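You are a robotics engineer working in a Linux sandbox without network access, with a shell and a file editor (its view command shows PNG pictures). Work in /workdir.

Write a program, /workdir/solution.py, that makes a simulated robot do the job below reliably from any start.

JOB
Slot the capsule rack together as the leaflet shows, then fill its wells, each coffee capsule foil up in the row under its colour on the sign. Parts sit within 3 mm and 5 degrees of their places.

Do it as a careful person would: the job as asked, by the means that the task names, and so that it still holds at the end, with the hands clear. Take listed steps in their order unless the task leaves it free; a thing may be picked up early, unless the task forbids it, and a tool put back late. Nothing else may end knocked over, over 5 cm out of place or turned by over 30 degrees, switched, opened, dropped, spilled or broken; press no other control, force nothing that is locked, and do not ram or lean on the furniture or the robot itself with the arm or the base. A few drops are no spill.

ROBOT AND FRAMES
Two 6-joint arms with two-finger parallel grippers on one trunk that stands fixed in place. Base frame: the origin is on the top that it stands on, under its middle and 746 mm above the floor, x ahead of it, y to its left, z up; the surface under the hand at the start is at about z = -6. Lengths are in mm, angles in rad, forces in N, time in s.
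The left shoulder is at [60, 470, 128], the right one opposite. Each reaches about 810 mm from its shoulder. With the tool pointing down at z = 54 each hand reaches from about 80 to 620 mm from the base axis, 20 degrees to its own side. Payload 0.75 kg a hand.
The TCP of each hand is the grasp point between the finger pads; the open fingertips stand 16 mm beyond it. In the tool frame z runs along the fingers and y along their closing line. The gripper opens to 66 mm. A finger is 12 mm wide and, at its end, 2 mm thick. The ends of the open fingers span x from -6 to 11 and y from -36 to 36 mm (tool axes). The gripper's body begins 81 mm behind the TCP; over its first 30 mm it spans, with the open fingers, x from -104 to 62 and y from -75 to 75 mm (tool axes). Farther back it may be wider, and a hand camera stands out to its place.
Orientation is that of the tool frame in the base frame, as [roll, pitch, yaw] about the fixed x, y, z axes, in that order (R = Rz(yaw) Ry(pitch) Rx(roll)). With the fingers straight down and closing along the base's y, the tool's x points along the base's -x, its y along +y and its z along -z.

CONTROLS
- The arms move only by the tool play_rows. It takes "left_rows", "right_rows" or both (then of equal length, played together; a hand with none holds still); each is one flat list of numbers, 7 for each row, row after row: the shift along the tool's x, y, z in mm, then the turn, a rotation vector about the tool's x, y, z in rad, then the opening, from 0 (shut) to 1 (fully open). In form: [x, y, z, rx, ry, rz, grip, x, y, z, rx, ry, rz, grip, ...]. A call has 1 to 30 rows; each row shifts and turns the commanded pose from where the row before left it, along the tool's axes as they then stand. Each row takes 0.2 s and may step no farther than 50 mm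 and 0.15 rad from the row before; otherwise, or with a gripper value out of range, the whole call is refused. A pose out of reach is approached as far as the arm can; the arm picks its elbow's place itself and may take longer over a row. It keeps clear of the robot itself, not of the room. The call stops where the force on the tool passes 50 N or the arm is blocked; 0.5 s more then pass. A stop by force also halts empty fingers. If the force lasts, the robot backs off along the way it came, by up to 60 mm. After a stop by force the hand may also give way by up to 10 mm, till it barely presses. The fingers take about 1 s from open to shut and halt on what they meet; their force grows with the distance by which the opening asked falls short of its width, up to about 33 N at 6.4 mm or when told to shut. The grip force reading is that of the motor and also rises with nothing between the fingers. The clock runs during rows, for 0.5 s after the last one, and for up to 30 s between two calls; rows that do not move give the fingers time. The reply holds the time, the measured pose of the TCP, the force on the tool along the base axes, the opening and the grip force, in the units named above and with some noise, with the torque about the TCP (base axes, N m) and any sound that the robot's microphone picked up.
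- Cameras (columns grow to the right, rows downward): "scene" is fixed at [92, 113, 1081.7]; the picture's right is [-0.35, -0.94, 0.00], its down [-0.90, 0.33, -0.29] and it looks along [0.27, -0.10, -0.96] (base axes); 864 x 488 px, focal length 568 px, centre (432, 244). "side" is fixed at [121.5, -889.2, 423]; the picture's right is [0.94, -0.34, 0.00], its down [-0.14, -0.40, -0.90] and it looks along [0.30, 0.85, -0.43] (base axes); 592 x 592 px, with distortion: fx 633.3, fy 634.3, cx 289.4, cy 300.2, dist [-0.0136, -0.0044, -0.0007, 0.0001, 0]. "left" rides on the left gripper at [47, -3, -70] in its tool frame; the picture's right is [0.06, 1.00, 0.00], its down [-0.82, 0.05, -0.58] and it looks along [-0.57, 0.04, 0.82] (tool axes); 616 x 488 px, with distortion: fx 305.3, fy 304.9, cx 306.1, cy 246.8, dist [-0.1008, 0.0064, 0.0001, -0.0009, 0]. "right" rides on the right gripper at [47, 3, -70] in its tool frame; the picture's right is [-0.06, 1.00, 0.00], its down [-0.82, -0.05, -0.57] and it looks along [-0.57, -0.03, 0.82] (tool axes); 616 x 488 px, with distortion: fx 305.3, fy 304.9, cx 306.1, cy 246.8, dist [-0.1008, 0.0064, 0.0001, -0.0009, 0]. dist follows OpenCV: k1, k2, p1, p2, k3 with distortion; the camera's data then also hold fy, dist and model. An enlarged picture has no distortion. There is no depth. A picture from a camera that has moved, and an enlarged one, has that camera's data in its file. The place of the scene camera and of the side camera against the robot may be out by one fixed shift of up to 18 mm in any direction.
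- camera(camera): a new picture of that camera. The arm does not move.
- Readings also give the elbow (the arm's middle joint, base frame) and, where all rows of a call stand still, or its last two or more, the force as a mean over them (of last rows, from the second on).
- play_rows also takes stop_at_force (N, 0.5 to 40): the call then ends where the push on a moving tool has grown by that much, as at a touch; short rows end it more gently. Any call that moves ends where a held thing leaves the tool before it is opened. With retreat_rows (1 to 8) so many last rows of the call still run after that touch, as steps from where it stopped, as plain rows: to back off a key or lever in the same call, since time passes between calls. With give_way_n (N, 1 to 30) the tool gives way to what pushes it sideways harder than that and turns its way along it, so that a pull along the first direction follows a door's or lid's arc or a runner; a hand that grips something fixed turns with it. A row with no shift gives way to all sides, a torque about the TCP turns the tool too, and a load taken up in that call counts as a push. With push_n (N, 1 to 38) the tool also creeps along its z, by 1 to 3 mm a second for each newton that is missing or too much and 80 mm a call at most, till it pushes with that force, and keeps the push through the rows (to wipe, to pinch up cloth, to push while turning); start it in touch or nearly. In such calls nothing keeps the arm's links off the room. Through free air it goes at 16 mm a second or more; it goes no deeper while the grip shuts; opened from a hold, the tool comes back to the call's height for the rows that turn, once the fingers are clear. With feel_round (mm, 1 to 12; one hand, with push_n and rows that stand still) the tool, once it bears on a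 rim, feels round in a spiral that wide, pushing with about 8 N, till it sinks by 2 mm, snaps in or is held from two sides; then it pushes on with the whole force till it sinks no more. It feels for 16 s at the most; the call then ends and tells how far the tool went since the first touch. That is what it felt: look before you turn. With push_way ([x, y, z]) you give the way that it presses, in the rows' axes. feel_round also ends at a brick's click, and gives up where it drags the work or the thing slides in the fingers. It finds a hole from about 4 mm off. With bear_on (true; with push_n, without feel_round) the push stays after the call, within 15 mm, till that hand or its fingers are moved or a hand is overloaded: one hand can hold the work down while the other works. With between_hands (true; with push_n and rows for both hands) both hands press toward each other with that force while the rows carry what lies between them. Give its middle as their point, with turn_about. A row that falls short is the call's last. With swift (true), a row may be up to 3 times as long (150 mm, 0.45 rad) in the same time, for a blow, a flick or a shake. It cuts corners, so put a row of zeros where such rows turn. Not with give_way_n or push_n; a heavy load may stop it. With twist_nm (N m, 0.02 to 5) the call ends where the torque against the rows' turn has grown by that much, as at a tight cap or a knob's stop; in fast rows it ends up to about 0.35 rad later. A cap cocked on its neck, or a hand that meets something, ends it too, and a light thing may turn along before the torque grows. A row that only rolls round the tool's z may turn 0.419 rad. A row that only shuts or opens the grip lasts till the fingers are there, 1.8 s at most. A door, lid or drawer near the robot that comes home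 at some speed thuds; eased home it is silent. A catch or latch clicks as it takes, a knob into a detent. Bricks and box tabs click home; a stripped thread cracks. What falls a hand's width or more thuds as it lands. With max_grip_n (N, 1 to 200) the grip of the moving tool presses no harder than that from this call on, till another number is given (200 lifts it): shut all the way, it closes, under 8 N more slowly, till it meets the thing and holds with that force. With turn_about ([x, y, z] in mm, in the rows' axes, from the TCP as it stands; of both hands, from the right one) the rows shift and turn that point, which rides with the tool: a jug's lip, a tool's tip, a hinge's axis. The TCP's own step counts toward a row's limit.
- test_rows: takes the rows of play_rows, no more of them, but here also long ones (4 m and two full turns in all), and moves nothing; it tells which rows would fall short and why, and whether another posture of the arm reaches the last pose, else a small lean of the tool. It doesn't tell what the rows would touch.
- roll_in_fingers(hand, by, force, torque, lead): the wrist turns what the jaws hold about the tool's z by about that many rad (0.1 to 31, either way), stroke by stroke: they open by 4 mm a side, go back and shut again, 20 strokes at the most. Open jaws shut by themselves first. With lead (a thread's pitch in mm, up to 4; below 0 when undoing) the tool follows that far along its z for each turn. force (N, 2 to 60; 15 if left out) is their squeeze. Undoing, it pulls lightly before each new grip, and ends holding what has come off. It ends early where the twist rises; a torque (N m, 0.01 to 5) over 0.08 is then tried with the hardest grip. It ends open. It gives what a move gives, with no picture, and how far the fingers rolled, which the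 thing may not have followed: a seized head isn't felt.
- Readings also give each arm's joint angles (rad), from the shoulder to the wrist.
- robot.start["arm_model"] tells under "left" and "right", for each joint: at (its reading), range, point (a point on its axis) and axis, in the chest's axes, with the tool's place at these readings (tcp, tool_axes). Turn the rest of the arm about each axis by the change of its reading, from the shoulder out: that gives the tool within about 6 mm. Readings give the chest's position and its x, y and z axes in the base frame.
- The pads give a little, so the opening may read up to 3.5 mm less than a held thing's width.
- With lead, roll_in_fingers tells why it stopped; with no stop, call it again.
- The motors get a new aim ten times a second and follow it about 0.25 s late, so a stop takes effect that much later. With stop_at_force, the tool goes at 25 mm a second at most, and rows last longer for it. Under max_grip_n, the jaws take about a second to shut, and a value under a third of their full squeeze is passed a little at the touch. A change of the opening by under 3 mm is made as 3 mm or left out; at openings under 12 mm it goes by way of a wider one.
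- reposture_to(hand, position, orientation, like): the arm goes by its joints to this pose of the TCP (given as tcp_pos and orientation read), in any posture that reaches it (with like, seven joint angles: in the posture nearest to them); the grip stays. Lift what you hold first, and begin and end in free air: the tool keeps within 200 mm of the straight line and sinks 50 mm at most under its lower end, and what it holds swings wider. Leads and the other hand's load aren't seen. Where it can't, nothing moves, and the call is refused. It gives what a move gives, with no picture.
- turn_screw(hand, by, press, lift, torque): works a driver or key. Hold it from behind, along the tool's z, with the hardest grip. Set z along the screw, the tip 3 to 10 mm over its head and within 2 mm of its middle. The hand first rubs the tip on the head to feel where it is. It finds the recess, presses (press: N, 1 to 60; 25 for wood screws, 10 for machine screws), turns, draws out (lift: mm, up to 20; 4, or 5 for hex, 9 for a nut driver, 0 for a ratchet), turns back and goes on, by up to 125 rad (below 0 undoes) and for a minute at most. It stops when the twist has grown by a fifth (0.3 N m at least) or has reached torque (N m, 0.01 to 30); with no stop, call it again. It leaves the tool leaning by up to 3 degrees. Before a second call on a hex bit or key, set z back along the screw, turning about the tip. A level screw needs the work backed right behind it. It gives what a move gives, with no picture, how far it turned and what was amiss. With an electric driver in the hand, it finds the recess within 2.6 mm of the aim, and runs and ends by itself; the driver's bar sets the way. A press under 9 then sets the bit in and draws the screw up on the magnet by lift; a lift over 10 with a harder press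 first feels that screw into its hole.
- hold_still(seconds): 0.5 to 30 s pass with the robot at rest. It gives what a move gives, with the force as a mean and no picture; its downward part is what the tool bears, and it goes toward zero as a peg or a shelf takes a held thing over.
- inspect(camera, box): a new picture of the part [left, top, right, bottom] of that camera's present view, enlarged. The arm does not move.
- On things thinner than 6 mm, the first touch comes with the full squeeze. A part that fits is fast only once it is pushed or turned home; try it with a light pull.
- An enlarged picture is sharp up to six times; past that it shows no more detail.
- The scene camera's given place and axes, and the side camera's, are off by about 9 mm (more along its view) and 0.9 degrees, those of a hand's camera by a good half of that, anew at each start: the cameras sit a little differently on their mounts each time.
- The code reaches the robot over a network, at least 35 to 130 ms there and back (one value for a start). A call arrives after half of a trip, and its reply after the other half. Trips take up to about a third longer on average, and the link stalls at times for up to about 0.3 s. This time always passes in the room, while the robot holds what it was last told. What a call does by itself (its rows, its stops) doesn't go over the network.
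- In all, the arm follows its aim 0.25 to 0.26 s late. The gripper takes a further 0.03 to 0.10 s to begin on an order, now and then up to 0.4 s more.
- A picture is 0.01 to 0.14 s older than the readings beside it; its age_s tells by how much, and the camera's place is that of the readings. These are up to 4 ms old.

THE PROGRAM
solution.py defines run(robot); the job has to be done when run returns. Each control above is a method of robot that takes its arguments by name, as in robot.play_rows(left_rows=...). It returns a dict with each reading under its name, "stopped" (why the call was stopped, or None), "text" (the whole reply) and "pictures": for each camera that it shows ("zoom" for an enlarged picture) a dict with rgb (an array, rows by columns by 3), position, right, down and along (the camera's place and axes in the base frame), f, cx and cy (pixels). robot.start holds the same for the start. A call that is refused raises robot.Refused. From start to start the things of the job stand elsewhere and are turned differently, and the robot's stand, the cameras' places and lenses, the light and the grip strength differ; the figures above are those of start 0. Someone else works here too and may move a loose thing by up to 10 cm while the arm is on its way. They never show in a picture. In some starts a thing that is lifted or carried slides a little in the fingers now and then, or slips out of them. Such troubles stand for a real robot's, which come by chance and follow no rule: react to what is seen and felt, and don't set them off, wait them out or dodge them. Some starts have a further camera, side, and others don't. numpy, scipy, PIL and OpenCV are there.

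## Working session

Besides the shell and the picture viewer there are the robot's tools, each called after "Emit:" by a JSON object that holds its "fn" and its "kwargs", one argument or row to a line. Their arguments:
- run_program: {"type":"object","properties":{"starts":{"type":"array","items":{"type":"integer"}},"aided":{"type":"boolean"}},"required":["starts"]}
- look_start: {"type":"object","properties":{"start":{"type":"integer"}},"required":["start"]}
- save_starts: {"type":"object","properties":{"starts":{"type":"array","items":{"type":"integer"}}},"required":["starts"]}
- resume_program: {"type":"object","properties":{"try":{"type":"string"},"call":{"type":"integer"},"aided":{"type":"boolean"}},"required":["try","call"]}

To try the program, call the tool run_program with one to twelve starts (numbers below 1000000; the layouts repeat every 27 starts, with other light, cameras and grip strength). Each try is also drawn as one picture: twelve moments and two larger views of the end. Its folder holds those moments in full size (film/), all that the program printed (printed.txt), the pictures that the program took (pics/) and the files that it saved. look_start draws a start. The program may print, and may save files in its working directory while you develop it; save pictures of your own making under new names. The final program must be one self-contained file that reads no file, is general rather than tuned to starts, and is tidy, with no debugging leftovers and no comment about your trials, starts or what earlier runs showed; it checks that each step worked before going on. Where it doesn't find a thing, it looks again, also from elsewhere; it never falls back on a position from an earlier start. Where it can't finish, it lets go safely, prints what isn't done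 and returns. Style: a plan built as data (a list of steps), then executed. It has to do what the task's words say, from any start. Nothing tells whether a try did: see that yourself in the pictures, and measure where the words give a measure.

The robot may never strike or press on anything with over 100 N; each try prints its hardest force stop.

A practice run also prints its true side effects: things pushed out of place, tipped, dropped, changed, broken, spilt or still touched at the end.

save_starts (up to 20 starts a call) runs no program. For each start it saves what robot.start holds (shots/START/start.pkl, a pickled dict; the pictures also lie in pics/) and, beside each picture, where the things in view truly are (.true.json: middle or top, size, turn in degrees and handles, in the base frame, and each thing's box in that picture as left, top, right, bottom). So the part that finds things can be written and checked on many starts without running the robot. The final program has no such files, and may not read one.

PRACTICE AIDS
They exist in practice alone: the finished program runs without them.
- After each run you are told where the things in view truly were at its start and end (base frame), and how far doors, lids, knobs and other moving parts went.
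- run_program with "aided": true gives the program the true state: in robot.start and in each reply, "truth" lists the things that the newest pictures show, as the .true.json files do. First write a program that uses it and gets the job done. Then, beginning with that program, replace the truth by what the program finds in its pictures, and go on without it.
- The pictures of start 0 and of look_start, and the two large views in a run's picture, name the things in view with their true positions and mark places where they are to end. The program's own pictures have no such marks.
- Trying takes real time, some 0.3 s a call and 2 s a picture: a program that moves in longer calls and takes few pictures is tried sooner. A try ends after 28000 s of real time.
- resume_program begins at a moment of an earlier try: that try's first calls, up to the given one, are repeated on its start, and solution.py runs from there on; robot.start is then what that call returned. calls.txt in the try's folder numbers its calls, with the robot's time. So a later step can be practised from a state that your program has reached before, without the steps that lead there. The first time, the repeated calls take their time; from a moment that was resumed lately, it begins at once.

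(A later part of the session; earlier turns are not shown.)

```bash
cd /workdir && cat p/e_arm.py
```

```text
# --------------------------------------------------------------------------------------- arm

class Trouble(Exception):
    """A step did not work out; it is tried again from what is seen then."""


class Camera(Node):
    def __init__(self, name, parent, T, data, most_zoom):
        super().__init__(name, parent, T)
        self.f, self.centre = data["f"], np.array([data["cx"], data["cy"]])
        self.size = np.array(data["rgb"].shape[1::-1], float)
        self.bulge = data.get("dist", (0, 0))[:2]
        self.most_zoom = most_zoom

    def box_around(self, points):
        """The part of the view that shows these points of the room."""
        seen = apply(inv(self.pose()), points)
        flat = np.clip(seen[:, :2] / np.maximum(seen[:, 2:], 10), -1.5, 1.5)
        r2 = (flat ** 2).sum(1, keepdims=True)
        pixels = np.clip(flat * (1 + r2 * self.bulge[0] + r2 ** 2 * self.bulge[1]) * self.f + self.centre, 0, self.size)
        half = self.size / 2 * np.clip((np.ptp(pixels, axis=0) / self.size).max() * 1.1, 1 / self.most_zoom, 1)
        middle = np.clip((pixels.min(0) + pixels.max(0)) / 2, half, self.size - half)
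        return np.r_[middle - half, middle + half].tolist()


def given_pose(data):
    T = shift(*data["position"])
    T[:3, :3] = Rotation.from_matrix(np.column_stack([data["right"], data["down"], data["along"]])).as_matrix()
    return T


class Lead:
    """Learns how far each joint has to be told beyond its aim, against its weight and its friction."""

    def __init__(self, hand):
        self.hand = hand
        # For each joint: constant, by own torque, by direction, by both of these, by a load's torque.
        self.gains = np.array([[0, 0, 3, 0, 0], [-4, -3.5, 11, 1, -12], [-2, -1, 6, 0, -12]] + [[0, 0, 4, 0, -80]] * 3) / 1e3
        doubt = np.array([[2, 0, 2, 0, 0], [8, 2, 5, 1, 6], [6, 2, 4, 1, 6]] + [[3, 15, 2, 5, 50]] * 3) / 1e3
        self.P = np.array([np.diag(row ** 2) for row in doubt])

    def features(self, q, ways, load):
        _, upper, fore, wrist, _, _, tool = frames = link_frames(self.hand, q)
        pivots = np.array([T[:3, 3] for T in frames[:6]])
        axes = np.array([T[:3, k] for T, k in zip(frames, (Z, Y, Y, Z, Y, Z))])

        def torque(mass, point, joints):
            return np.cross(axes, pivots - point)[:, Z] * mass * 9.81e-3 * (np.arange(6) < joints)

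        own = (torque(0.8, apply(upper, [30, 0, 150]), 2) + torque(0.8, apply(fore, [0, 0, 150]), 3)
               + torque(0.7, apply(tool, [10, 0, -130]), 6))
        return np.c_[np.ones(6), own, ways, ways * abs(own), torque(load[0], apply(tool, load[1]), 6)]

    def predict(self, q, ways, load):
        return (self.features(q, ways, load) * self.gains).sum(1)

    def learn(self, q, ways, load, lead, travel):
        for j, x in enumerate(self.features(q, ways, load)):
            self.P[j, 0, 0] += 1e-6 * (0.1 + min(abs(travel).max() * 6, 2))
            if ways[j] * travel[j] > 0.0015 or ways[j] * (lead[j] - x @ self.gains[j]) > 0:
                gain = self.P[j] @ x / (x @ self.P[j] @ x + 0.002 ** 2)
                self.gains[j] += gain * np.clip(lead[j] - x @ self.gains[j], -0.015, 0.015)
                self.P[j] -= np.outer(gain, x @ self.P[j])


class Arm:
    """One arm with its gripper and camera. Joint angles q are the true ones, not the readings."""
    FULL_OPENING = 66.0
    NO_LOAD = (0.0, (0, 0, 0))
    WOBBLE = spread(0.6, 0.0025)
    DEAD_ZONE = np.array([1.5, 1.5, 1.5, 0.01, 0.01, 0.01])
    JOINT_SETS = np.array(list(itertools.product((0, 1), repeat=6))[1:], float)
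    LANDING = np.array([1.2, 1.5, 2.2, 2.2, 2.5, 2.2]) / 1e3

    def __init__(self, robot, hand, belief):
        self.robot, self.hand, self.belief = robot, hand, belief
        at_shoulder = adjoint(SHOULDER[hand])
        self.base = belief.add(Node(hand + " base", None, I4), at_shoulder @ spread(2.5, (0.005, 0.005, 0)) @ at_shoulder.T)
        self.joints = belief.add(Joints(hand, self.base), np.diag([0.02, 0.008, 0.008, 0.05, 0.05, 0.05]) ** 2)
        self.tool = belief.add(Node(hand + " hand", self.joints, I4), self.WOBBLE)
        self.camera = belief.add(Camera(hand, self.tool, HAND_CAMERA[hand], robot.start["pictures"][hand], 3),
                                 spread((4, 4, 9), 0.007))
        self.lead, self.load, self.grasp = Lead(hand), self.NO_LOAD, None
        self.note(robot.start)
        self.opening, self.last_seen_at = self.width, self.q
        self.command, self.ways, self.stalls = None, np.zeros(6), 0

    @property
    def q(self):
        return self.joints.reading + self.joints.offset

    def note(self, reply):
        T = shift(*reply[self.hand + "_tcp_pos"])
        T[:3, :3] = Rotation.from_euler("xyz", reply[self.hand + "_orientation"]).as_matrix()
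        self.joints.read(inverse(self.hand, T))
        self.width, self.angles = reply[self.hand + "_gripper_width"], list(reply[self.hand + "_joint angles"])
        self.reply = reply  #DBG

    def rest(self):
        self.note(self.robot.hold_still(seconds=0.5))

    def age(self):
        """What the joint offsets don't explain changes with the posture."""
        self.belief.fade(self.tool, np.exp(-norm(self.q - self.last_seen_at)), self.WOBBLE)
        self.last_seen_at = self.q

    def joints_for(self, T):
        return inverse(self.hand, inv(self.base.T) @ T @ inv(self.tool.T))

    def frames(self, q):
        *links, tool = (self.base.T @ T for T in link_frames(self.hand, q))
        return *links, tool @ self.tool.T

    def solids(self, q=None, width=None):
        _, upper, fore, _, wrist, _, tool = self.frames(self.q if q is None else q)
        return [(tool, fingers(round(self.width if width is None else width))[0]), (tool, HAND_BODY),
                (wrist, WRIST), (fore, FOREARM), (upper, UPPER_ARM)]

    def send(self, control, **arguments):
        reply = control(**arguments)
        self.note(reply)
        if reply["stopped"]:
            log("STOP", reply["text"])  #DBG
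            self.command = None
            raise Trouble(f"the {self.hand} arm was stopped: {reply['stopped']}")

    def send_pose(self, T):
        self.send(self.robot.reposture_to, hand=self.hand, position=T[:3, 3].tolist(), like=self.angles,
                  orientation=Rotation.from_matrix(T[:3, :3]).as_euler("xyz").tolist())
        self.command = T

    def send_rows(self, poses, **options):
        """Rows only give steps, so the commanded pose has to be known first. None is a row that stands still."""
        if self.command is None:
            self.send_pose(forward(self.hand, self.joints.reading + self.lead.predict(self.q, np.zeros(6), self.load)))
        rows, grip = [], min(self.opening / self.FULL_OPENING, 1.0)
        for T in poses:
            if T is None:
                rows.append([0.0] * 6 + [grip])
                continue
            step, self.command = log6(inv(self.command) @ T), T
            parts = int(max(norm(step[:3]) / 49, norm(step[3:]) / 0.148)) + 1
            rows += [[*log6(inv(a) @ b).tolist(), grip] for a, b in itertools.pairwise(exp6(np.linspace(0, step, parts + 1)))]
        for first in range(0, len(rows), 30):
            self.send(self.robot.play_rows, **{self.hand + "_rows": sum(rows[first:first + 30], [])}, **options)

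    def play(self, postures, ways, free=True):
        """Goes through the postures, with the joints' lead for the ways that they go.
        A single step is given as a pose, which lands more truly than a row, unless it is too small for that."""
        before = self.q
        told = np.array([q - self.joints.offset + self.lead.predict(q, w, self.load) for q, w in zip(postures, ways)])
        poses = forward(self.hand, told)
        if len(poses) == 1 and (self.command is None or norm(log6(inv(self.command) @ poses[0]) / self.DEAD_ZONE) > 1):
            with contextlib.suppress(self.robot.Refused):
                self.send_pose(poses[0])
                poses = []
        self.send_rows(poses)
        self.ways = ways[-1]
        trace(self, postures[-1], before, told[-1], free, len(poses))  #DBG
        miss = log6(inv(forward(self.hand, postures[-1])) @ self.joints.T)
        self.stalls = self.stalls + 1 if free and norm(miss[:3]) > 4 and abs(self.q - before).max() < 0.012 else 0
        if free:
            if norm(miss[:3]) > 25 or norm(miss[3:]) > 0.1 or self.stalls > 2:
                self.command = None
                raise Trouble(f"the {self.hand} arm did not get where it was sent")
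            self.lead.learn(self.q, self.ways, self.load, told[-1] - self.joints.reading, self.q - before)

    def follow(self, postures, **options):
        steps = np.diff(postures, axis=0, prepend=[self.q])
        self.play(postures, np.sign(steps) * (abs(steps) > 1e-5), **options)

    def travel(self, corners):
        """Goes by the joints through these postures, easing off at each."""
        postures = []
        for a, b in itertools.pairwise([self.q, *corners]):
            path = forward(self.hand, np.linspace(a, b, 9))
            steps = log6(inv(path[:-1]) @ path[1:])
            rows = int(8 * max(norm(steps[:, :3], axis=1).max() / 42, norm(steps[:, 3:], axis=1).max() / 0.135))
            share = np.cumsum([0.5] + [1] * rows + [0.5, 0.15])
            postures += list(a + np.outer(share / share[-1], b - a))
        chaos(self, postures)  #DBG
        self.follow(postures)

    def glide(self, T, step=12.0, **options):
        """Takes the tool along a straight line, so many mm a row."""
        start = self.tool.pose()
        move = log6(inv(start) @ T)
        rows = int(max(norm(move[:3]) / step, norm(move[3:]) / 0.08)) + 1
        self.follow(self.joints_for(start @ exp6(np.linspace(0, move, rows + 1)[1:])), **options)

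    def motions(self, node):
        """How a frame that rides on the tool moves with each joint."""
        return adjoint(inv(node.pose()) @ self.joints.pose()) @ self.joints.sensitivity()

    def steer(self, node, goal, tolerance, tries, hover=0.0):
        """Nudges a frame on the tool to its goal, or to hover where the shoulder alone will lower it there.
        Each joint that moves lands a little off, so as few as possible are moved."""
        weights = np.eye(6)
        if hover:
            swing = self.motions(node)[:, 1] / self.motions(node)[Z, 1]
            goal, weights[:, Z] = goal @ exp6(hover * swing), -swing
        weights /= np.c_[tolerance]
        for _ in range(tries):
            error = weights @ log6(inv(node.pose()) @ goal)
            if norm(error) < 1:
                break
            used = weights @ self.motions(node) * self.JOINT_SETS[:, None]
            steps = np.linalg.solve(used.swapaxes(1, 2) @ used + np.eye(6) / 0.1 ** 2, (error @ used)[..., None])
            cost = ((error - (used @ steps)[..., 0]) ** 2).sum(1) + ((used * self.LANDING) ** 2).sum((1, 2))
            self.follow([np.clip(self.q + steps[cost.argmin(), :, 0], Q_LOW - 0.04, Q_HIGH + 0.04)])
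        log("   steer", _, weights @ log6(inv(node.pose()) @ goal) * tolerance * U)  #DBG

    def grip(self, opening, **options):
        """Sets the fingers while the arm stands."""
        self.opening = opening
        self.send_rows([None] * 4, **options)
        log("   grip", opening, "->", self.width, self.reply[self.hand + "_grip_force"], self.reply["stopped"])  #DBG
```

```bash
cd /workdir && cat p/f_world.py
```

```text
# ------------------------------------------------------------------------------------- world

# One explanation of a set of pictures: what has moved, the fits that follow, and a function that adopts it.
Account = collections.namedtuple("Account", "evidence movers fits adopt")
# A supposed pose T of a thing: how much speaks for it, the share of its edges that match, and points on them.
Trial = collections.namedtuple("Trial", "merit support T points")


class World:
    """All that is known of the table, and the looking that keeps it up to date."""
    MATCH = 0.43
    LIKELY = 0.52
    SURE = 0.62
    STARTLING = 25
    PROOF = 6

    def __init__(self, robot):
        self.robot, self.belief = robot, Belief()
        self.arms = [Arm(robot, hand, self.belief) for hand in SHOULDER]
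        scene = robot.start["pictures"]["scene"]
        self.scene = self.belief.add(Camera("scene", None, given_pose(scene), scene, 6), spread(14, 0.013))
        self.ground = self.belief.add(Node("top of the mat", None, shift(z=2)), spread((0, 0, 9), 0))
        self.mat, self.holder = Node("mat", None, I4, MAT), Node("holder", None, I4, KIT)
        self.foot = Node("foot", None, I4, FOOT)
        self.parts = [Node(name, None, I4, shape) for name, (shape, _) in RACKED.items()]
        self.parts += [Node(f"shelf {k + 1}", None, I4, SHELF) for k in range(len(PINS))]
        for colour, k in itertools.product(HUES, range(len(PINS))):
            self.parts.append(Node(f"{colour} capsule {k + 1}", None, I4, CAPSULE))
            self.parts[-1].colour = colour
        self.record, self.as_surveyed = None, None

    @property
    def things(self):
        """Everything whose place is known."""
        return [thing for thing in (self.foot, self.holder, *self.parts) if thing.parent is not None]

    @property
    def loose(self):
        return [part for part in self.parts if part.parent is self.ground]

    def other(self, arm):
        return self.arms[arm is self.arms[0]]

    def held_by(self, arm):
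        return next((part for part in self.parts if part.parent is arm.tool), None)

    def carrier(self, part):
        return next((arm for arm in self.arms if part.parent is arm.tool), None)

    def solids(self, without=()):
        solids = [(I4, STAND)] + [(thing.pose(), thing.shape) for thing in self.things if thing not in without]
        return solids + [solid for arm in self.arms if arm not in without for solid in arm.solids()]

    def loosen(self, thing, covariance):
        self.belief.loosen(thing, covariance)
        for other in self.things:
            other.sharpest *= thing not in other.lineage()

    def photograph(self, camera, points=None):
        box = [0, 0, *camera.size.tolist()] if points is None else camera.box_around(points)
        data = self.robot.inspect(camera=camera.name, box=box)["pictures"]["zoom"]
        for arm in self.arms:
            if camera is arm.camera:
                arm.joints.read(inverse(arm.hand, given_pose(data) @ inv(HAND_CAMERA[arm.hand])))
            arm.age()
        if True: return shot(Picture(camera, data), data)  #DBG
        return Picture(camera, data)

    def match(self, picture, thing, slack=spread(0.25, 0.002)):
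        expected, covariance = self.belief.expect(picture.camera, thing)
        back = inv(picture.camera.pose())
        solids = [(back @ T, shape) for T, shape in self.solids([thing])
                  if shape is not HAND_BODY or norm((back @ T)[:3, 3]) > 120]
        return picture.fit(thing.shape, expected, covariance + slack + thing.shape.vagueness(inv(expected)[:3, 3]), solids)

    def accept(self, picture, thing, fit):
        """Takes in a fit, the less the more it surprises, unless it only repeats what the fixed camera has shown."""
        expected, covariance = self.belief.expect(picture.camera, thing)
        jump, noise = log6(inv(expected) @ fit.T), thing.shape.vagueness(inv(expected)[:3, 3])
        fit.surprise = jump @ np.linalg.solve(covariance + noise + spread(0.25, 0.003), jump)
        fit.jump = jump  #DBG
        if picture.camera is self.scene and not self.carrier(thing):
            if picture.f < 1.3 * thing.sharpest:
                return
            thing.sharpest = picture.f
        damping = np.linalg.inv(np.eye(6) + fit.information @ (noise + covariance * max(fit.surprise / self.STARTLING - 1, 0)))
        self.belief.update(picture.camera, thing, fit.T, damping @ fit.information, damping @ fit.pull)

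    def play(self, node):
        """How a thing or a hand can move a little unseen: between the fingers, in its seat or along the table."""
        if node.shape is None:
            return Arm.WOBBLE / 4
        if self.carrier(node):
            frame, play = inv(node.T) @ shift(z=14), spread((0.7, 0.2, 0.7), HANDLING[node.shape].sway)
        elif node in (self.foot, self.holder):
            frame, play = I4, spread((1, 1, 0), (0, 0, 0.006))
        elif node.parent is self.ground:
            frame, play = inv(node.T) @ shift(*node.T[:3, 3]), spread((1, 1, 0.6), (0.02, 0.02, 0.012))
        elif node.shape is CAPSULE:
            frame, play = I4, spread((0.6, 0.6, 0.5), (0.015, 0.015, 0.05))
        else:
            frame, play = shift(z=node.shape.bounds[0, Z]), spread((0.5, 0.4, 0.4), (0.006, 0.004, 0.003))
        return adjoint(frame) @ play @ adjoint(frame).T

    def suppose(self, movers, sights):
        """Takes in the sights, supposing that these things or hands have moved unseen."""
        for node in movers:
            self.loosen(node, 25 * self.play(node))
        fits = {}
        for sight in dict.fromkeys(sights):
            fit = fits[sight] = self.match(*sight)
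            if fit.score > self.MATCH:
                self.accept(*sight, fit)
        return Account(sum(fit.evidence for fit in fits.values()) - self.PROOF * len(movers), movers, fits, self.belief.keep())

    def suspects(self, picture, thing):
        """What may have moved, if the picture doesn't show the thing as expected."""
        hands = [arm.tool for arm in self.arms if (arm.tool is thing.parent) != (arm.camera is picture.camera)]
        return hands + [node for node in thing.lineage() if node in (thing, self.foot, self.holder) and self.record is None]

    def measure(self, sights):
        """Takes in sights, each a picture and a thing in it, by the account that explains them best together.
        Gives for each thing True if it is seen at or near its place, False if not, and None if that can't be told."""
        start_again = self.belief.keep()
        last, best = None, self.suppose([], sights)
        first = best  #DBG
        while best is not last and len(best.movers) < 3:
            last = best
            doubtful = [sight for sight, fit in last.fits.items()
                        if fit.count > 30 and (fit.score < self.SURE or fit.surprise > self.STARTLING)]
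            for sight in doubtful:
                for node in self.suspects(*sight):
                    if node not in last.movers:
                        start_again()
                        best = max(best, self.suppose([*last.movers, node], [sight, *last.fits]), key=lambda account: account.evidence)
        best.adopt()
        if best.movers: log("   MOVED", [n.name for n in best.movers], "%.1f" % (best.evidence - first.evidence), ["%s %.2f/%d %.0f" % (t.name, f.score, f.count, f.surprise) for (p, t), f in first.fits.items() if f.count and (f.score < self.SURE or f.surprise > self.STARTLING)])  #DBG
        for sight in sights: seen(self, *sight, best.fits[sight])  #DBG
        return {thing: self.verdict([fit for sight, fit in best.fits.items() if sight[1] is thing]) for _, thing in sights}

    def verdict(self, fits):
        if sum(fit.count * (fit.score - self.MATCH) for fit in fits) > 0:
            return True
        return False if sum(fit.count for fit in fits) > 30 else None

    def find_in_hand(self, part, sights):
        """Tries how far a held part may have swung about the fingers' closing line; True if it is seen so."""
        self.loosen(part, 25 * self.play(part))
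        start_again, accounts = self.belief.keep(), []
        for swing in shift(2.5, 0, 12) @ turn(Y, np.linspace(-1.5, 1.5, 11)) @ shift(-2.5, 0, -12):
            start_again()
            part.T = swing @ part.T
            accounts.append(self.suppose([part], sights))
        best = max(accounts, key=lambda account: account.evidence)
        (best.adopt if best.evidence > 2 - self.PROOF else start_again)()
        for sight in sights: seen(self, *sight, best.fits[sight])  #DBG
        return best.evidence > 2 - self.PROOF

    def view(self, camera, things, also=(), margin=12.0):
        """The sights of things in a new picture framed on them, and of those that it may also show."""
        points = np.vstack([apply(t.pose(), t.shape.corners + margin * np.sign(t.shape.corners)) for t in things])
        picture = self.photograph(camera, points)
        return [(picture, thing) for thing in dict.fromkeys([*also, *things])]

    def look(self, camera, thing, margin=12.0):
        (picture, _), = sights = self.view(camera, [thing], margin=margin)
        found = self.measure(sights)[thing]
        if found and self.record is not None:
            self.record.append(([arm.joints.reading for arm in self.arms], picture, thing))
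            picture.maps.clear()
        return found

    def missed(self, things, cameras):
        """Those of the things whose place is in view of one of the cameras, but that none of them sees there."""
        pictures = [self.photograph(camera) for camera in cameras]
        scores = {thing: [fit.score for picture in pictures if (fit := self.match(picture, thing, spread(1.5, 0.01))).count > 35]
                  for thing in things}
        log("   present", {t.name: np.round(100 * np.array(s)).astype(int).tolist() for t, s in scores.items()})  #DBG
        return [thing for thing in things if max(scores[thing], default=1) < self.MATCH]

    def lose(self, thing):
        """From now on the thing's place isn't known; its pose is where it was last."""
        thing.T, thing.parent = thing.pose(), None

    def supports(self):
        """All that a thing can lie on."""
        mat = self.mat.pose()
        table = [(mat, MAT), (mat, TABLE)] if self.mat.parent else [(self.ground.T @ shift(z=MAT_THICKNESS), TABLE)]
        return table + [(thing.pose(), thing.shape) for thing in self.things if not self.carrier(thing)]

    def ground_under(self, shape, T, inset):
        """The heights over the mat of what is under a shape's points, short of its outline by the inset."""
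        points = shape.points(9) * np.maximum(1 - inset / shape.bounds[1], 0)
        return first_hits(T[:3, 3] + (0, 0, 1e5), apply(T, points) - (0, 0, 500), self.supports())[:, Z] - self.ground.T[Z, 3]

    def fall(self, shape, T):
        """About how far a shape would sink from this pose."""
        ground, heights = self.ground_under(shape, T, 8), apply(inv(self.ground.T) @ T, shape.points(9))[:, Z]
        return (heights - ground).min() + min(0.4 * np.ptp(ground), 12)

    def lay(self, camera, thing, T):
        """Supposes a lost thing to lie where the camera sees T: level on the table, or tilted on uneven ground."""
        eye = camera.pose()[:3, 3]
        ray = T[:3, 3] - eye
        T = shift(*first_hits(eye, T[None, :3, 3], self.supports())[0] - T[:3, 3]) @ T
        for _ in range(2):
            T = shift(*-ray * self.fall(thing.shape, T) / ray[Z]) @ T
        ground = self.ground_under(thing.shape, T, 8)
        height, tilt = np.clip(np.ptp(ground) / 2, 4, 12), 0.15 if np.ptp(ground) < 12 else 0.25
        if abs(T[Z, :3]).max() > 0.999 and ground.max() < 1 and np.ptp(self.ground_under(thing.shape, T, -3)) < 1:
            height, tilt = 0.4, 0.3 / thing.shape.bounds[1, X]
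        thing.parent, thing.T = self.ground, inv(self.ground.T) @ T
        upright = adjoint(shift(*-T[:3, 3]) @ T).T
        self.belief.add(thing, upright @ spread((200, 200, height), (tilt, tilt, 0.3)) @ upright.T)
        yaw = 0.2 if thing.shape is CAPSULE else 0.03
        self.belief.update(camera, thing, inv(camera.pose()) @ T,
                           upright @ spread((1 / 6, 1 / 6, 0), (0, 0, 1 / yaw)) @ upright.T)
        thing.sharpest = 0

    def trial(self, picture, thing, T):
        """How well a lost thing matches the picture at about this place."""
        last, eye = thing.T, picture.camera.pose()
        self.lay(picture.camera, thing, T)
        fit, T = self.match(picture, thing), thing.pose()
        thing.T, thing.parent = last, None
        points = apply(fit.T, picture.visible(thing.shape, fit.T, [], 6)[0])
        ring = apply(turn(Z, np.arange(24) * np.pi / 12), [14, 0, 6])
        shown = fit.count > 25 and fit.points / len(points) * picture.frames(apply(fit.T, thing.shape.points(30))).mean() > 0.4
        if not shown or thing.colour not in (None, picture.flavour(apply(fit.T, ring))):
            return Trial(-np.inf, 0, T, points)
        ray = eye[:3, :3] @ fit.T[:3, 3]
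        length = fit.points * np.median(norm(np.diff(picture.pixels(points), axis=0), axis=1))
        return Trial(length * (fit.support - self.MATCH), fit.support, shift(*(eye - T)[:3, 3] + ray * (T - eye)[Z, 3] / ray[Z]) @ T, points)

    def explain(self, picture):
        picture.explain([(inv(picture.camera.pose()) @ T, shape) for T, shape in self.supports()],
                        self.as_surveyed if picture.camera is self.scene else None)
        return picture

    def find(self, camera, things, fallen=False):
        """Searches all that the camera sees of the table for these things; gives those that weren't found."""
        for thing in things:
            self.lose(thing)
        picture = self.explain(self.photograph(camera))
        top = TopView(picture, self.ground.T[Z, 3])

        @functools.cache
        def places(shape):
            faces = turn(X, np.pi / 2 * np.array([0] + OTHER_FACES.get(shape, []) * fallen))
            return [T for face in faces for T in top.scan(shape, shift(z=-apply(face, shape.corners)[:, Z].min()) @ face,
                                                          np.arange(0, 2 * np.pi, 0.045), 14 if shape is SHELF else 5)]

        def spots(thing):
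            taken = [(self.mat.pose(), BACKDROP)] if self.mat.parent else []
            if thing.shape is CAPSULE:
                taken += [(other.pose(), other.shape) for other in self.things if other.shape is CAPSULE or not fallen]
                return [T for T in top.blobs(thing.colour) if in_sight(top.eye, T[None, :3, 3], taken)]
            self.explain(picture)
            trials = [self.trial(picture, thing, T) for T in places(thing.shape) if in_sight(top.eye, T[None, :3, 3], taken)]
            trials = [trial for trial in trials if trial.support and picture.is_new(trial.points).mean() > 0.45]
            trials.append(self.trial(picture, thing, shift(z=-self.fall(thing.shape, thing.T)) @ thing.T))
            log("   trials", [(int(t.merit), int(100 * t.support), *t.T[:3, 3].astype(int).tolist()) for t in sorted(trials, key=lambda t: -t.merit)[:4] if t.support])  #DBG
            return [trial.T for trial in sorted(trials, key=lambda trial: -trial.merit) if trial.support > self.MATCH]

        return [thing for thing in things if not any(self.confirm(camera, thing, T, fallen) for T in spots(thing)[:4])]

    def confirm(self, camera, thing, spot, fallen):
        """Checks the supposed place of a lost thing in an enlarged picture, and settles how it lies."""
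        close = self.photograph(camera, apply(spot, thing.shape.corners + 20 * np.sign(thing.shape.corners)))
        best = self.trial(close, thing, spot)

        def better(poses):
            return max([best] + [self.trial(close, thing, T) for T in poses], key=lambda trial: trial.merit)

        if thing.shape is CAPSULE and (fallen or best.support < 0.72):
            best = better(shift(*spot[:3, 3]) @ CAPSULE.ATTITUDES)
        elif thing.shape in OTHER_FACES and fallen:
            best = better(T for axis in (X, Y, Z) if (T := best.T @ turn(axis, np.pi))[Z, Z] > -0.7 or thing.shape is SHELF)
            if best.support < 0.72:
                best = better(best.T @ turn(X, roll) @ turn(Y if abs(best.T[Z, Z]) > 0.7 else Z, pitch)
                              for roll in (-0.5, 0, 0.5) for pitch in (-0.3, 0, 0.3))
        log("   found" if best.support >= (self.SURE if thing.shape is CAPSULE else self.LIKELY) else "   no", thing.name, "at", best.T[:3, 3], best.T[2, :3], "%.2f" % best.support, DBG["n"])  #DBG
        if best.support < (self.SURE if thing.shape is CAPSULE else self.LIKELY):
            return False
        self.lay(camera, thing, best.T)
        fit = self.match(close, thing)
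        if thing is self.foot:
            lettering = np.array([[(x, y, 7) for x in range(-45, 46, 3)] for y in range(-120, -98, 2)], float)
            front, back = (close.colours(close.pixels(apply(fit.T, lettering * (1, s, 1)))).std() for s in (1, -1))
            if back > front:
                self.lose(thing)
                self.lay(camera, thing, best.T @ turn(Z, np.pi))
                fit = self.match(close, thing)
        self.accept(close, thing, fit)
        seen(self, close, thing, fit)  #DBG
        return True

    def find_mat(self):
        picture = self.explain(self.photograph(self.scene))
        T = TopView(picture, self.ground.T[Z, 3]).scan(MAT, I4, np.arange(-0.6, 0.6, 0.01), 1)[0]
        self.mat.parent, self.mat.T = self.ground, inv(self.ground.T) @ T
        self.belief.add(self.mat, spread((30, 30, 0), (0, 0, 0.02)))
        fit = self.match(picture, self.mat)
        if fit.score < self.MATCH:
            self.mat.parent = None
            raise Trouble("the mat wasn't found")
        self.belief.update(self.scene, self.mat, fit.T, np.diag([1, 1, 0, 0, 0, 1e5]))

    def unpack_holder(self):
        """From here on, each part in the holder is followed by itself."""
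        self.holder.shape = HOLDER
        for part in self.parts[:len(RACKED)]:
            part.parent, part.T = self.holder, RACKED[part.name][1]
            self.belief.add(part, spread((2, 0.5, 0.3), (0.015, 0.002, 0.004)))

    def replay(self, rewind):
        """Measures the recorded pictures anew and takes them in again, now that the large errors are known.
        Gives the camera of each picture that matches well."""
        def stand(readings):
            for arm, reading in zip(self.arms, readings):
                arm.joints.read(reading)
                arm.age()

        record, self.record, fits = self.record, None, []
        present = [arm.joints.reading for arm in self.arms]
        for readings, picture, thing in record:
            stand(readings)
            fits.append(self.match(picture, thing, spread(0.7, 0.004)))
            picture.maps.clear()
        rewind()
        for (readings, picture, thing), fit in zip(record, fits):
            stand(readings)
            if fit.score > self.MATCH:
                self.belief.update(picture.camera, thing, fit.T, fit.information, fit.pull)
        self.belief.correct(self.belief.pending)
        stand(present)
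        log("   replay", [round(float(fit.score), 2) for fit in fits])  #DBG
        return [picture.camera for (_, picture, _), fit in zip(record, fits) if fit.score > self.SURE]
```

```bash
cd /workdir && cat p/g_planner.py
```

```text
# ------------------------------------------------------------------------------------ grasps

Grasp = collections.namedtuple("Grasp", "T width opening force")


class Handling:
    """How a kind of part is gripped, how it can sway in the fingers, and how it is fitted:
    the heights over its seat at which it enters a guide, and how truly it has to be aimed there."""

    def __init__(self, grasps, turns, slack, force, mass, sway, entries, tolerance):
        self.grasps, self.widths, self.costs = (np.array(column) for column in zip(*grasps))
        self.symmetries = turn(Z, np.arange(turns) * 2 * np.pi / turns)
        self.slack, self.force, self.mass, self.sway = slack, force, mass, sway
        self.entries, self.tolerance = entries, np.array(tolerance)

    def grasp(self, T, width):
        return Grasp(T, width, min(width + self.slack, Arm.FULL_OPENING), self.force)


def pinches(tips, width, leans, yaws=(0, np.pi), rolls=(0,), cost=0.0):
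    """Poses of the tool with the fingertips at a point of the part, each with its width and cost. The hand
    comes from above, or from the faces that the rolls about x turn it to, and leans about its closing line."""
    return [(turn(X, roll) @ shift(*tips) @ shift(z=5.5 * abs(np.sin(lean))) @ turn(Z, yaw) @ turn(Y, lean) @ DOWN
             @ shift(-2.5, 0, -17), width, cost + lean ** 2) for roll in rolls for yaw in yaws for lean in np.radians(leans)]


def board_pinches(points, width, balance, lever):
    return [grasp for x, z in points
            for grasp in pinches((x, 0, z), width, range(-60, 61, 10), cost=((x - balance) / lever) ** 2)]


def flat_pinches(width, rolls):
    """Across a thin board that lies flat; off its middle, they leave that free for the other hand."""
    return [grasp for x in (-45, 0, 45) for depth in (1, -0.5)
            for grasp in pinches((x, 0, -depth), width, range(-30, 31, 15), rolls=rolls, cost=abs(x) / 100 - depth / 2 + 0.5)]


def rim_pinches(leans):
    """The fingertips reach 8 mm past the widest place of a capsule's rim."""
    sines, cosines = np.sin(np.radians(leans)), np.cos(np.radians(leans))
    return [grasp for lean, s, c in zip(leans, sines, cosines)
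            for grasp in pinches((-8 * s, 0, 11.5 - 8 * c - 5.5 * abs(s)), 42, [lean], [0])]


# The grasps with rolls are for parts that lie on another face. A shelf is fitted by the bridge between
# two wells, since there is no room for a finger behind it on the rack.
LEANS, FLAT = range(-40, 41, 10), (np.pi / 2, -np.pi / 2)
HANDLING = {
    SIDE: Handling(board_pinches([(19, -25), (29, -25), (38, -25)], 12, 29, 12),
                   turns=1, slack=16, force=200, mass=0.13, sway=(0.01, 0.03, 0.005),
                   entries=[10], tolerance=(0.7, 0.7, 3, 0.04, 0.015, 0.007)),
    RAIL: Handling(board_pinches([(x, 1) for x in (0, 22, 44)], 6, 0, 35) + flat_pinches(30, FLAT[:1]),
                   turns=2, slack=16, force=200, mass=0.025, sway=(0.01, 0.03, 0.005),
                   entries=[30, 14.5], tolerance=(0.8, 0.8, 3, 0.05, 0.015, 0.008)),
    SIGN: Handling(board_pinches([(x, 6) for x in (-30, -15, 0, 15, 30)], 6, 0, 25) + flat_pinches(62, FLAT),
                   turns=1, slack=16, force=200, mass=0.06, sway=(0.01, 0.03, 0.005),
                   entries=[32, 24, 8], tolerance=(0.8, 0.8, 3, 0.05, 0.015, 0.008)),
    SHELF: Handling(pinches((30, 0, 0), 24, LEANS, FLAT) + pinches((0, 0, -4), 50, LEANS, rolls=[np.pi])
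                    + pinches((0, 0, 17), 16, LEANS, rolls=FLAT[:1]),
                    turns=2, slack=16, force=200, mass=0.09, sway=(0.02, 0.03, 0.015),
                    entries=[11.5], tolerance=(0.8, 0.8, 3, 0.04, 0.015, 0.008)),
    CAPSULE: Handling(rim_pinches(range(-110, 111, 10)) + pinches((0, 0, -2), 36, range(-50, 51, 10), [0], [np.pi]),
                      turns=24, slack=12, force=9, mass=0.012, sway=(0.03, 0.03, 0.03),
                      entries=[WELL_DEPTH], tolerance=(1.2, 1.2, 3, 0.05, 0.05, 1)),
}
# A side that has fallen over is too wide for the fingers but for its post, which is held so lightly that it can turn.
BY_THE_POST = Handling([grasp for roll in FLAT for depth in (3.5, 1.5) for grasp in
                        pinches((SIGN_SLOT, 62 * np.sign(roll), -depth), 20, LEANS, FLAT, [roll], cost=1 / depth)],
                       turns=1, slack=16, force=5, mass=0.13, sway=None, entries=[120], tolerance=None)


def strain(q, spare=0.07):
    """The cost of a posture: high near the ends of the joints' ranges, endless with less than this to spare."""
    room = np.minimum(leeway(q), (q[..., 2] - Q_LOW[2]) / 2)
    return np.where(room > spare, 0.08 / (abs(room) + 0.02) + 0.05 * q[..., 3] ** 2, np.inf)


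class Holds:
    """The ways in which an arm can hold a part that rests at T, or that is in the air (None).
    Clearance is checked only for the likely ones."""

    def __init__(self, planner, arm, part, T, as_held=False, handling=None):
        handling = self.handling = handling or HANDLING[part.shape]
        self.planner, self.arm, self.part, self.T = planner, arm, part, T
        grasps, self.widths, costs = handling.grasps, handling.widths, handling.costs
        if as_held:
            grasps, self.widths, costs = inv(part.T)[None], [arm.width], np.zeros(1)
        self.grasps = handling.symmetries @ grasps[:, None]
        self.cost = np.tile(costs[:, None] / 2, len(handling.symmetries))
        self.checked = np.full(self.cost.shape, T is None)
        if T is not None:
            tools = shift(z=[[[0]], [[handling.entries[0] + 18]]]) @ T @ self.grasps
            self.cost += strain(arm.joints_for(tools), 0 if as_held else 0.07).max(0)
            self.cost[tools[0, ..., Z, Z] > -0.3] = np.inf

    @property
    def best(self):
        return self.cost.min(1)

    def grasp(self, k):
        return self.handling.grasp(self.grasps[k, self.cost[k].argmin()], self.widths[k])

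    def settled(self, k):
        """Whether the cost of this grasp is final; if not, its clearance is added in."""
        key = k, self.cost[k].argmin()
        if self.checked[key]:
            return True
        self.checked[key] = True
        room = self.planner.room_at(self.arm, self.part, self.T, self.grasp(k))
        self.cost[key] += max(2 / room - 0.3, 0) if room > (1 if len(self.cost) > 1 else 0) else np.inf
        return False


def cheapest(costs, settled):
    """The index of the lowest cost that stays so when it is checked, or None."""
    while True:
        table = costs()
        index = np.unravel_index(table.argmin(), table.shape)
        if not np.isfinite(table[index]):
            return None
        if settled(*index):
            return index


def shared_grasp(*ends):
    """The cost of the best grasp that suits all these Holds, and that grasp as the last has it; or None."""
    index = cheapest(lambda: sum(end.best for end in ends), lambda k: all(end.settled(k) for end in ends))
    return index and (sum(end.best[index] for end in ends), ends[-1].grasp(*index))


# ----------------------------------------------------------------------------------- planner

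# What to do next with a part: which arm takes it how, and where it is then put down or handed over.
Move = collections.namedtuple("Move", "cost arm grasp place handover", defaults=[None, None])


def cheapest_move(moves):
    return min(moves, key=lambda move: move.cost, default=None)


def tucked(q):
    return np.array([q[0], -0.7, 1.8, 0, 1.6, q[5]])


class Planner:
    """Finds grasps, viewpoints and ways that keep clear of everything."""
    MARGIN = 25.0
    FAR = 45.0

    def __init__(self, world):
        self.world = world
        self.random = np.random.default_rng(0)

    def obstacles(self, without):
        mat = self.world.mat.pose()
        return self.world.solids(without) + [(mat, MAT), (mat, TABLE), (mat, BACKDROP)]

    def gap(self, points, solids):
        """For each set of points, its least distance from the solids, up to FAR."""
        gaps = np.full(points.shape[:2], self.FAR)
        low, high = points.min((0, 1)), points.max((0, 1))
        for T, shape in solids:
            corners = apply(T, shape.corners)
            a, b = corners.min(0) - self.FAR, corners.max(0) + self.FAR
            if (a < high).all() and (b > low).all():
                near = ((points > a) & (points < b)).all(2)
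                gaps[near] = np.minimum(gaps[near], shape.distance(apply(inv(T), points[near])))
        return gaps.min(1)

    def clearance(self, arm, postures, width, solids, load=None, step=22):
        """How far the arm, with a load (pose on the tool, shape), keeps from the solids and from itself."""
        _, upper, fore, _, wrist, _, tool = arm.frames(postures)
        hand = [fingers(round(width))[1][::1 if step < 20 else 3], HAND_BODY.points(step)]
        hand = apply(tool, np.vstack(hand + ([apply(load[0], load[1].points(step))] if load else [])))
        links = apply(wrist, WRIST.points(40)), apply(fore, FOREARM.points(45)), apply(upper, UPPER_ARM.corners[1::2])
        gaps = self.gap(np.concatenate([hand, *links], 1), solids)
        for frame, shape in ((upper, UPPER_ARM), (fore, FOREARM)):
            own = shape.distance(apply(inv(frame), hand[:, ::3]).reshape(-1, 3)).reshape(len(hand), -1)
            gaps = np.minimum(gaps, 8 * own.min(1))
        return gaps

    def way_out(self, arm, T, width, solids, load=None):
        """The nearest pose in the clear to which the tool gets from T by rising or, if empty, by backing off."""
        up, back = np.array([0, 0, 1.0]), -T[:3, Z]
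        for direction in [up] if load else [back, unit(up + back), up]:
            poses = shift(*np.outer(direction, [30, 42, 55, 70, 90, 115, 145, 180])) @ T
            postures = arm.joints_for(poses)
            reach = np.cumprod(leeway(postures) > 0).sum()
            if reach:
                gaps = np.minimum(self.clearance(arm, postures[:reach], width, solids, load), 19)
                if gaps.max() > 8 and (load or gaps[:gaps.argmax() + 1].min() > 1):
                    return poses[gaps.argmax()]
        return None

    def room_at(self, arm, part, T, grasp):
        """The least clearance of the hand in taking or leaving the part at T."""
        solids, itself, tool = self.obstacles([part, *self.world.arms]), [(T, part.shape)], T @ grasp.T
        room = self.clearance(arm, arm.joints_for(tool[None]), grasp.opening, solids, step=12)[0]
        for extra, load in ((itself, None), ([], (inv(grasp.T), part.shape))):
            end = self.way_out(arm, tool, grasp.opening, solids + extra, load) if room > 0 else None
            if end is None:
                return 0.0
            postures = arm.joints_for(np.linspace(tool, end, 5)[1:-1])
            room = min(room, self.clearance(arm, postures, grasp.opening, solids, step=12).min())
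        return min(room, self.gap(apply(tool[None], HAND_BODY.points(12)), solids + itself)[0] - 4)

    def lane(self, arm, low, high):
        """The sideways shift that keeps the load clearest of things on its way between two poses of the tool."""
        part = self.world.held_by(arm)
        shifts = np.array([I4] + [shift(r * np.cos(a), r * np.sin(a)) for r in (4, 9) for a in np.arange(8) * np.pi / 4])
        postures = arm.joints_for(shifts[:, None] @ np.linspace(low, high, 5)).reshape(-1, 6)
        gaps = self.clearance(arm, postures, arm.width, self.obstacles([part, *self.world.arms]), (part.T, part.shape), 12)
        return shifts[np.where(leeway(postures) > 0, np.minimum(gaps, 8), -9).reshape(-1, 5).min(1).argmax()]

    def route(self, arm, goal, insist=True):
        """Postures that lead to the goal, directly or over the top, or None."""
        part, start = self.world.held_by(arm), arm.q
        solids, load = self.obstacles([arm, part]), part and (part.T, part.shape)
        width, ends = max(arm.width, arm.opening), np.array([start, goal])
        at_ends, places = self.clearance(arm, ends, width, solids, load), forward(arm.hand, ends)[:, :3, 3]

        @functools.cache
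        def spare(a, b):
            """The least share of the wanted clearance that a leg has."""
            postures = np.linspace(a, b, 2 + int(length([a, b]) / 18))
            away = norm(forward(arm.hand, postures)[:, None, :3, 3] - places, axis=2)
            wanted = np.clip((at_ends - 3 + 0.15 * away).min(1), 1, self.MARGIN)
            return (self.clearance(arm, postures, width, solids, load) / wanted)[1:].min()

        def length(corners):
            return norm(np.diff(corners, axis=0) * (500, 500, 400, 180, 220, 120), axis=1).sum()

        def raised(q, scattered):
            tool = forward(arm.hand, q)
            higher = [q - (0, a, 0, 0, 0, 0) for a in (0.12, 0.3)] + [(q + tucked(q)) / 2, tucked(q)]
            higher += list(inverse(arm.hand, np.r_[shift(z=[50, 120, 200]) @ tool, tool @ shift(z=[-60]),
                                                   shift(*self.random.normal((0, 0, 60), 60, (scattered, 3)).T) @ tool]))
            return [[]] + [[tuple(p)] for p in higher if leeway(p) > 0]

        for share, scattered in ((1, 0), (0.7, 6), (0.45, 10))[:3 if insist else 1]:
            ways = [[tuple(start), *a, *b, tuple(goal)]
                    for a, b in itertools.product(raised(start, scattered), raised(goal, scattered))]
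            ways += [[*way[:2], tuple(tucked(start)), tuple(tucked(goal)), *way[2:]] for way in ways if len(way) == 4]
            for way in sorted(ways, key=lambda way: length(way) + 40 * len(way)):
                if all(spare(*leg) >= share for leg in sorted(itertools.pairwise(way), key=length)):
                    if share < 1: log("   tight route", share)  #DBG
                    return np.array(way[1:])
        return None

    def vantages(self, arm, points, distances, facing=None, extra=()):
        """Postures from which the arm's camera sees the points, with the share of them that it sees."""
        count, uniform = 4000, self.random.uniform
        cameras = (shift(*points.mean(0)) @ turn(Z, uniform(-np.pi, np.pi, count)) @ turn(Y, uniform(0.25, 1.15, count))
                   @ shift(z=uniform(*distances, count)) @ DOWN @ turn(Z, uniform(-np.pi, np.pi, count)) @ turn(X, -0.4))
        postures = arm.joints_for(cameras @ inv(arm.camera.T))
        usable = leeway(postures) > 0.1
        if facing is not None:
            usable &= unit(cameras[:, :3, 3] - points.mean(0)) @ facing > 0.4
        solids = self.world.solids([arm]) + list(extra)
        some = np.flatnonzero(usable)[:120]
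        if not len(some):
            return []
        some = some[self.clearance(arm, postures[some], 66, self.obstacles([arm]) + list(extra)) > 40][:60]
        found = []
        for q, camera in zip(postures[some], cameras[some]):
            eye, local = camera[:3, 3], apply(inv(camera), points)
            framed = (abs(local[:, :2]) < local[:, 2:] * (1.1, 0.85)).all(1)
            clear = in_sight(eye, points + 3 * unit(eye - points), solids + arm.solids(q, 66)[:1])
            found.append((q, np.mean(framed & clear)))
        return found

    def starts(self, part):
        """For each arm that may take the part, or for the one that has it, the ways to hold it."""
        carrier = self.world.carrier(part)
        if carrier:
            return [Holds(self, carrier, part, None, as_held=True)]
        return [Holds(self, arm, part, part.pose()) for arm in self.world.arms]

    def direct(self, part, there):
        """The best Move by which one arm brings the part there, or None."""
        held = bool(self.world.carrier(part))
        return cheapest_move(Move(found[0], start.arm, found[1]) for start in self.starts(part)
                             if (found := shared_grasp(Holds(self, start.arm, part, there, held), start)))

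    def hoist(self, part):
        """The best Move that takes a fallen side by its post, or None."""
        if part.shape is not SIDE or self.world.carrier(part):
            return None
        return cheapest_move(Move(found[0], arm, found[1]) for arm in self.world.arms
                             if (found := shared_grasp(Holds(self, arm, part, part.pose(), handling=BY_THE_POST))))

    def free_places(self, part):
        """Level, empty places to stand the part, those between the arms first."""
        yaws = 1 if part.shape is CAPSULE else 12 // len(HANDLING[part.shape].symmetries)
        x, y, yaw = np.mgrid[-330:150:12, -390:391:30, :yaws].reshape(3, -1)
        poses, mat = shift(x, y, -part.shape.bounds[0, Z]) @ turn(Z, yaw * np.pi / 6), self.world.mat.pose()
        corners = apply(poses, part.shape.corners)
        inside = corners[..., X] - MAT.bounds[0, X]
        poses[inside.max(1) < 0, Z, 3] -= MAT_THICKNESS
        level = (inside.min(1) > 4) | (inside.max(1) < -12)
        level &= (abs(corners[..., Y]).max(1) < MAT.bounds[1, Y]) & (apply(mat, corners)[..., X].min(1) > 60)
        poses, yaw = mat @ poses[level], yaw[level]
        sole = part.shape.points(30)
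        sole = sole[sole[:, Z] < part.shape.bounds[0, Z] + 25]
        gaps = self.gap(apply(poses, sole), self.world.solids([part, *self.world.arms]) + [(mat, BACKDROP)])
        reach = np.max([norm(poses[:, :2, 3] - T[:2, 3], axis=1) for T in SHOULDER.values()], 0)
        left, places = np.argsort(reach + abs(poses[:, X, 3] - 200) / 2 - 2 * gaps), []
        left = left[gaps[left] > 20]
        while len(left) and len(places) < 120:
            places.append(poses[left[0]])
            left = left[(yaw[left] != yaw[left[0]]) | (length_of(poses[left] - places[-1]) > 55)]
        return places

    def stopover(self, part, there):
        """The best Move that puts the part down where it can be taken on to there (None: anywhere), or None."""
        arms, starts, held = self.world.arms, self.starts(part), bool(self.world.carrier(part))
        ends, moves = [Holds(self, arm, part, there) for arm in arms], []
        options = [(start, Holds(self, start.arm, part, place, held), end, onward)
                   for place in self.free_places(part) for end in ends
                   for onward in [Holds(self, end.arm, part, place)] for start in starts]

        def hope(option):
            return (option[0].best + option[1].best).min() + (option[2].best + option[3].best).min()

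        for start, down, end, onward in sorted(options, key=hope):
            if (first := shared_grasp(down, start)) and (second := shared_grasp(end, onward)):
                moves.append(Move(first[0] + second[0], start.arm, first[1], down.T))
                if len(moves) > 3:
                    break
        return cheapest_move(moves)

    def handover(self, part, there):
        """The best Move by which one hand passes the part to the other for there (None: for anywhere), or None."""
        return cheapest_move(filter(None, (self.passing(give, Holds(self, self.world.other(give.arm), part, there))
                                           for give in self.starts(part))))

    def passing(self, give, take):
        if take.T is None:
            take.cost[take.grasps[..., Z, Z] > -0.85] = np.inf
        pairs, meetings = np.zeros((len(give.cost), *take.cost.shape)), {}

        def grasps(i, j, s):
            return {give.arm: give.grasp(i), take.arm: take.handling.grasp(take.grasps[j, s], take.widths[j])}

        def apart(a, b):
            hand = np.vstack([fingers(round(a.opening))[1][::3], HAND_BODY.points(22)])
            return self.gap(apply(a.T @ shift(z=[0, -25, -50]), hand), [(b.T, fingers(round(b.opening))[0]), (b.T, HAND_BODY)]).min()

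        def settled(i, j, s):
            a, b = grasps(i, j, s).values()
            if apart(a, b) > 8 and apart(b, a) > 8 and len(meetings) < 60:
                if not (give.settled(i) and take.settled(j)):
                    return False
                meetings[i, j, s] = self.meeting(give.part, grasps(i, j, s))
            pairs[i, j, s] = np.inf if meetings.get((i, j, s)) is None else 0
            return not pairs[i, j, s]

        index = cheapest(lambda: give.best[:, None, None] + take.best[:, None] + pairs, settled)
        return index and Move(give.best[index[0]] + take.best[index[1]], give.arm, give.grasp(index[0]),
                              meetings[index], grasps(*index)[take.arm])

    def meeting(self, part, grasps):
        """A pose in the air at which both arms can hold the part, or None."""
        poses = shift(*self.random.uniform((180, -120, 170), (400, 120, 380), (4000, 3)).T)
        poses[:, :3, :3] = Rotation.from_quat(self.random.normal(size=(len(poses), 4))).as_matrix()
        postures = {arm: arm.joints_for(poses[:, None] @ grasp.T @ shift(z=[0, -60])) for arm, grasp in grasps.items()}
        cost = sum(strain(q, 0.2).max(1) for q in postures.values()) + poses[:, Z, 3] / 500
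        solids = self.obstacles([part, *grasps])
        for k in np.argsort(cost)[:min(np.isfinite(cost).sum(), 40)]:
            if all(self.clearance(arm, q[k], 40, solids, (inv(grasps[arm].T), part.shape)).min() > self.MARGIN
                   for arm, q in postures.items()):
                (a, qa), (b, qb) = postures.items()
                if self.clearance(a, qa[k], 40, b.solids(qb[k, 0])[2:]).min() > self.MARGIN:
                    return poses[k]
        return None
```

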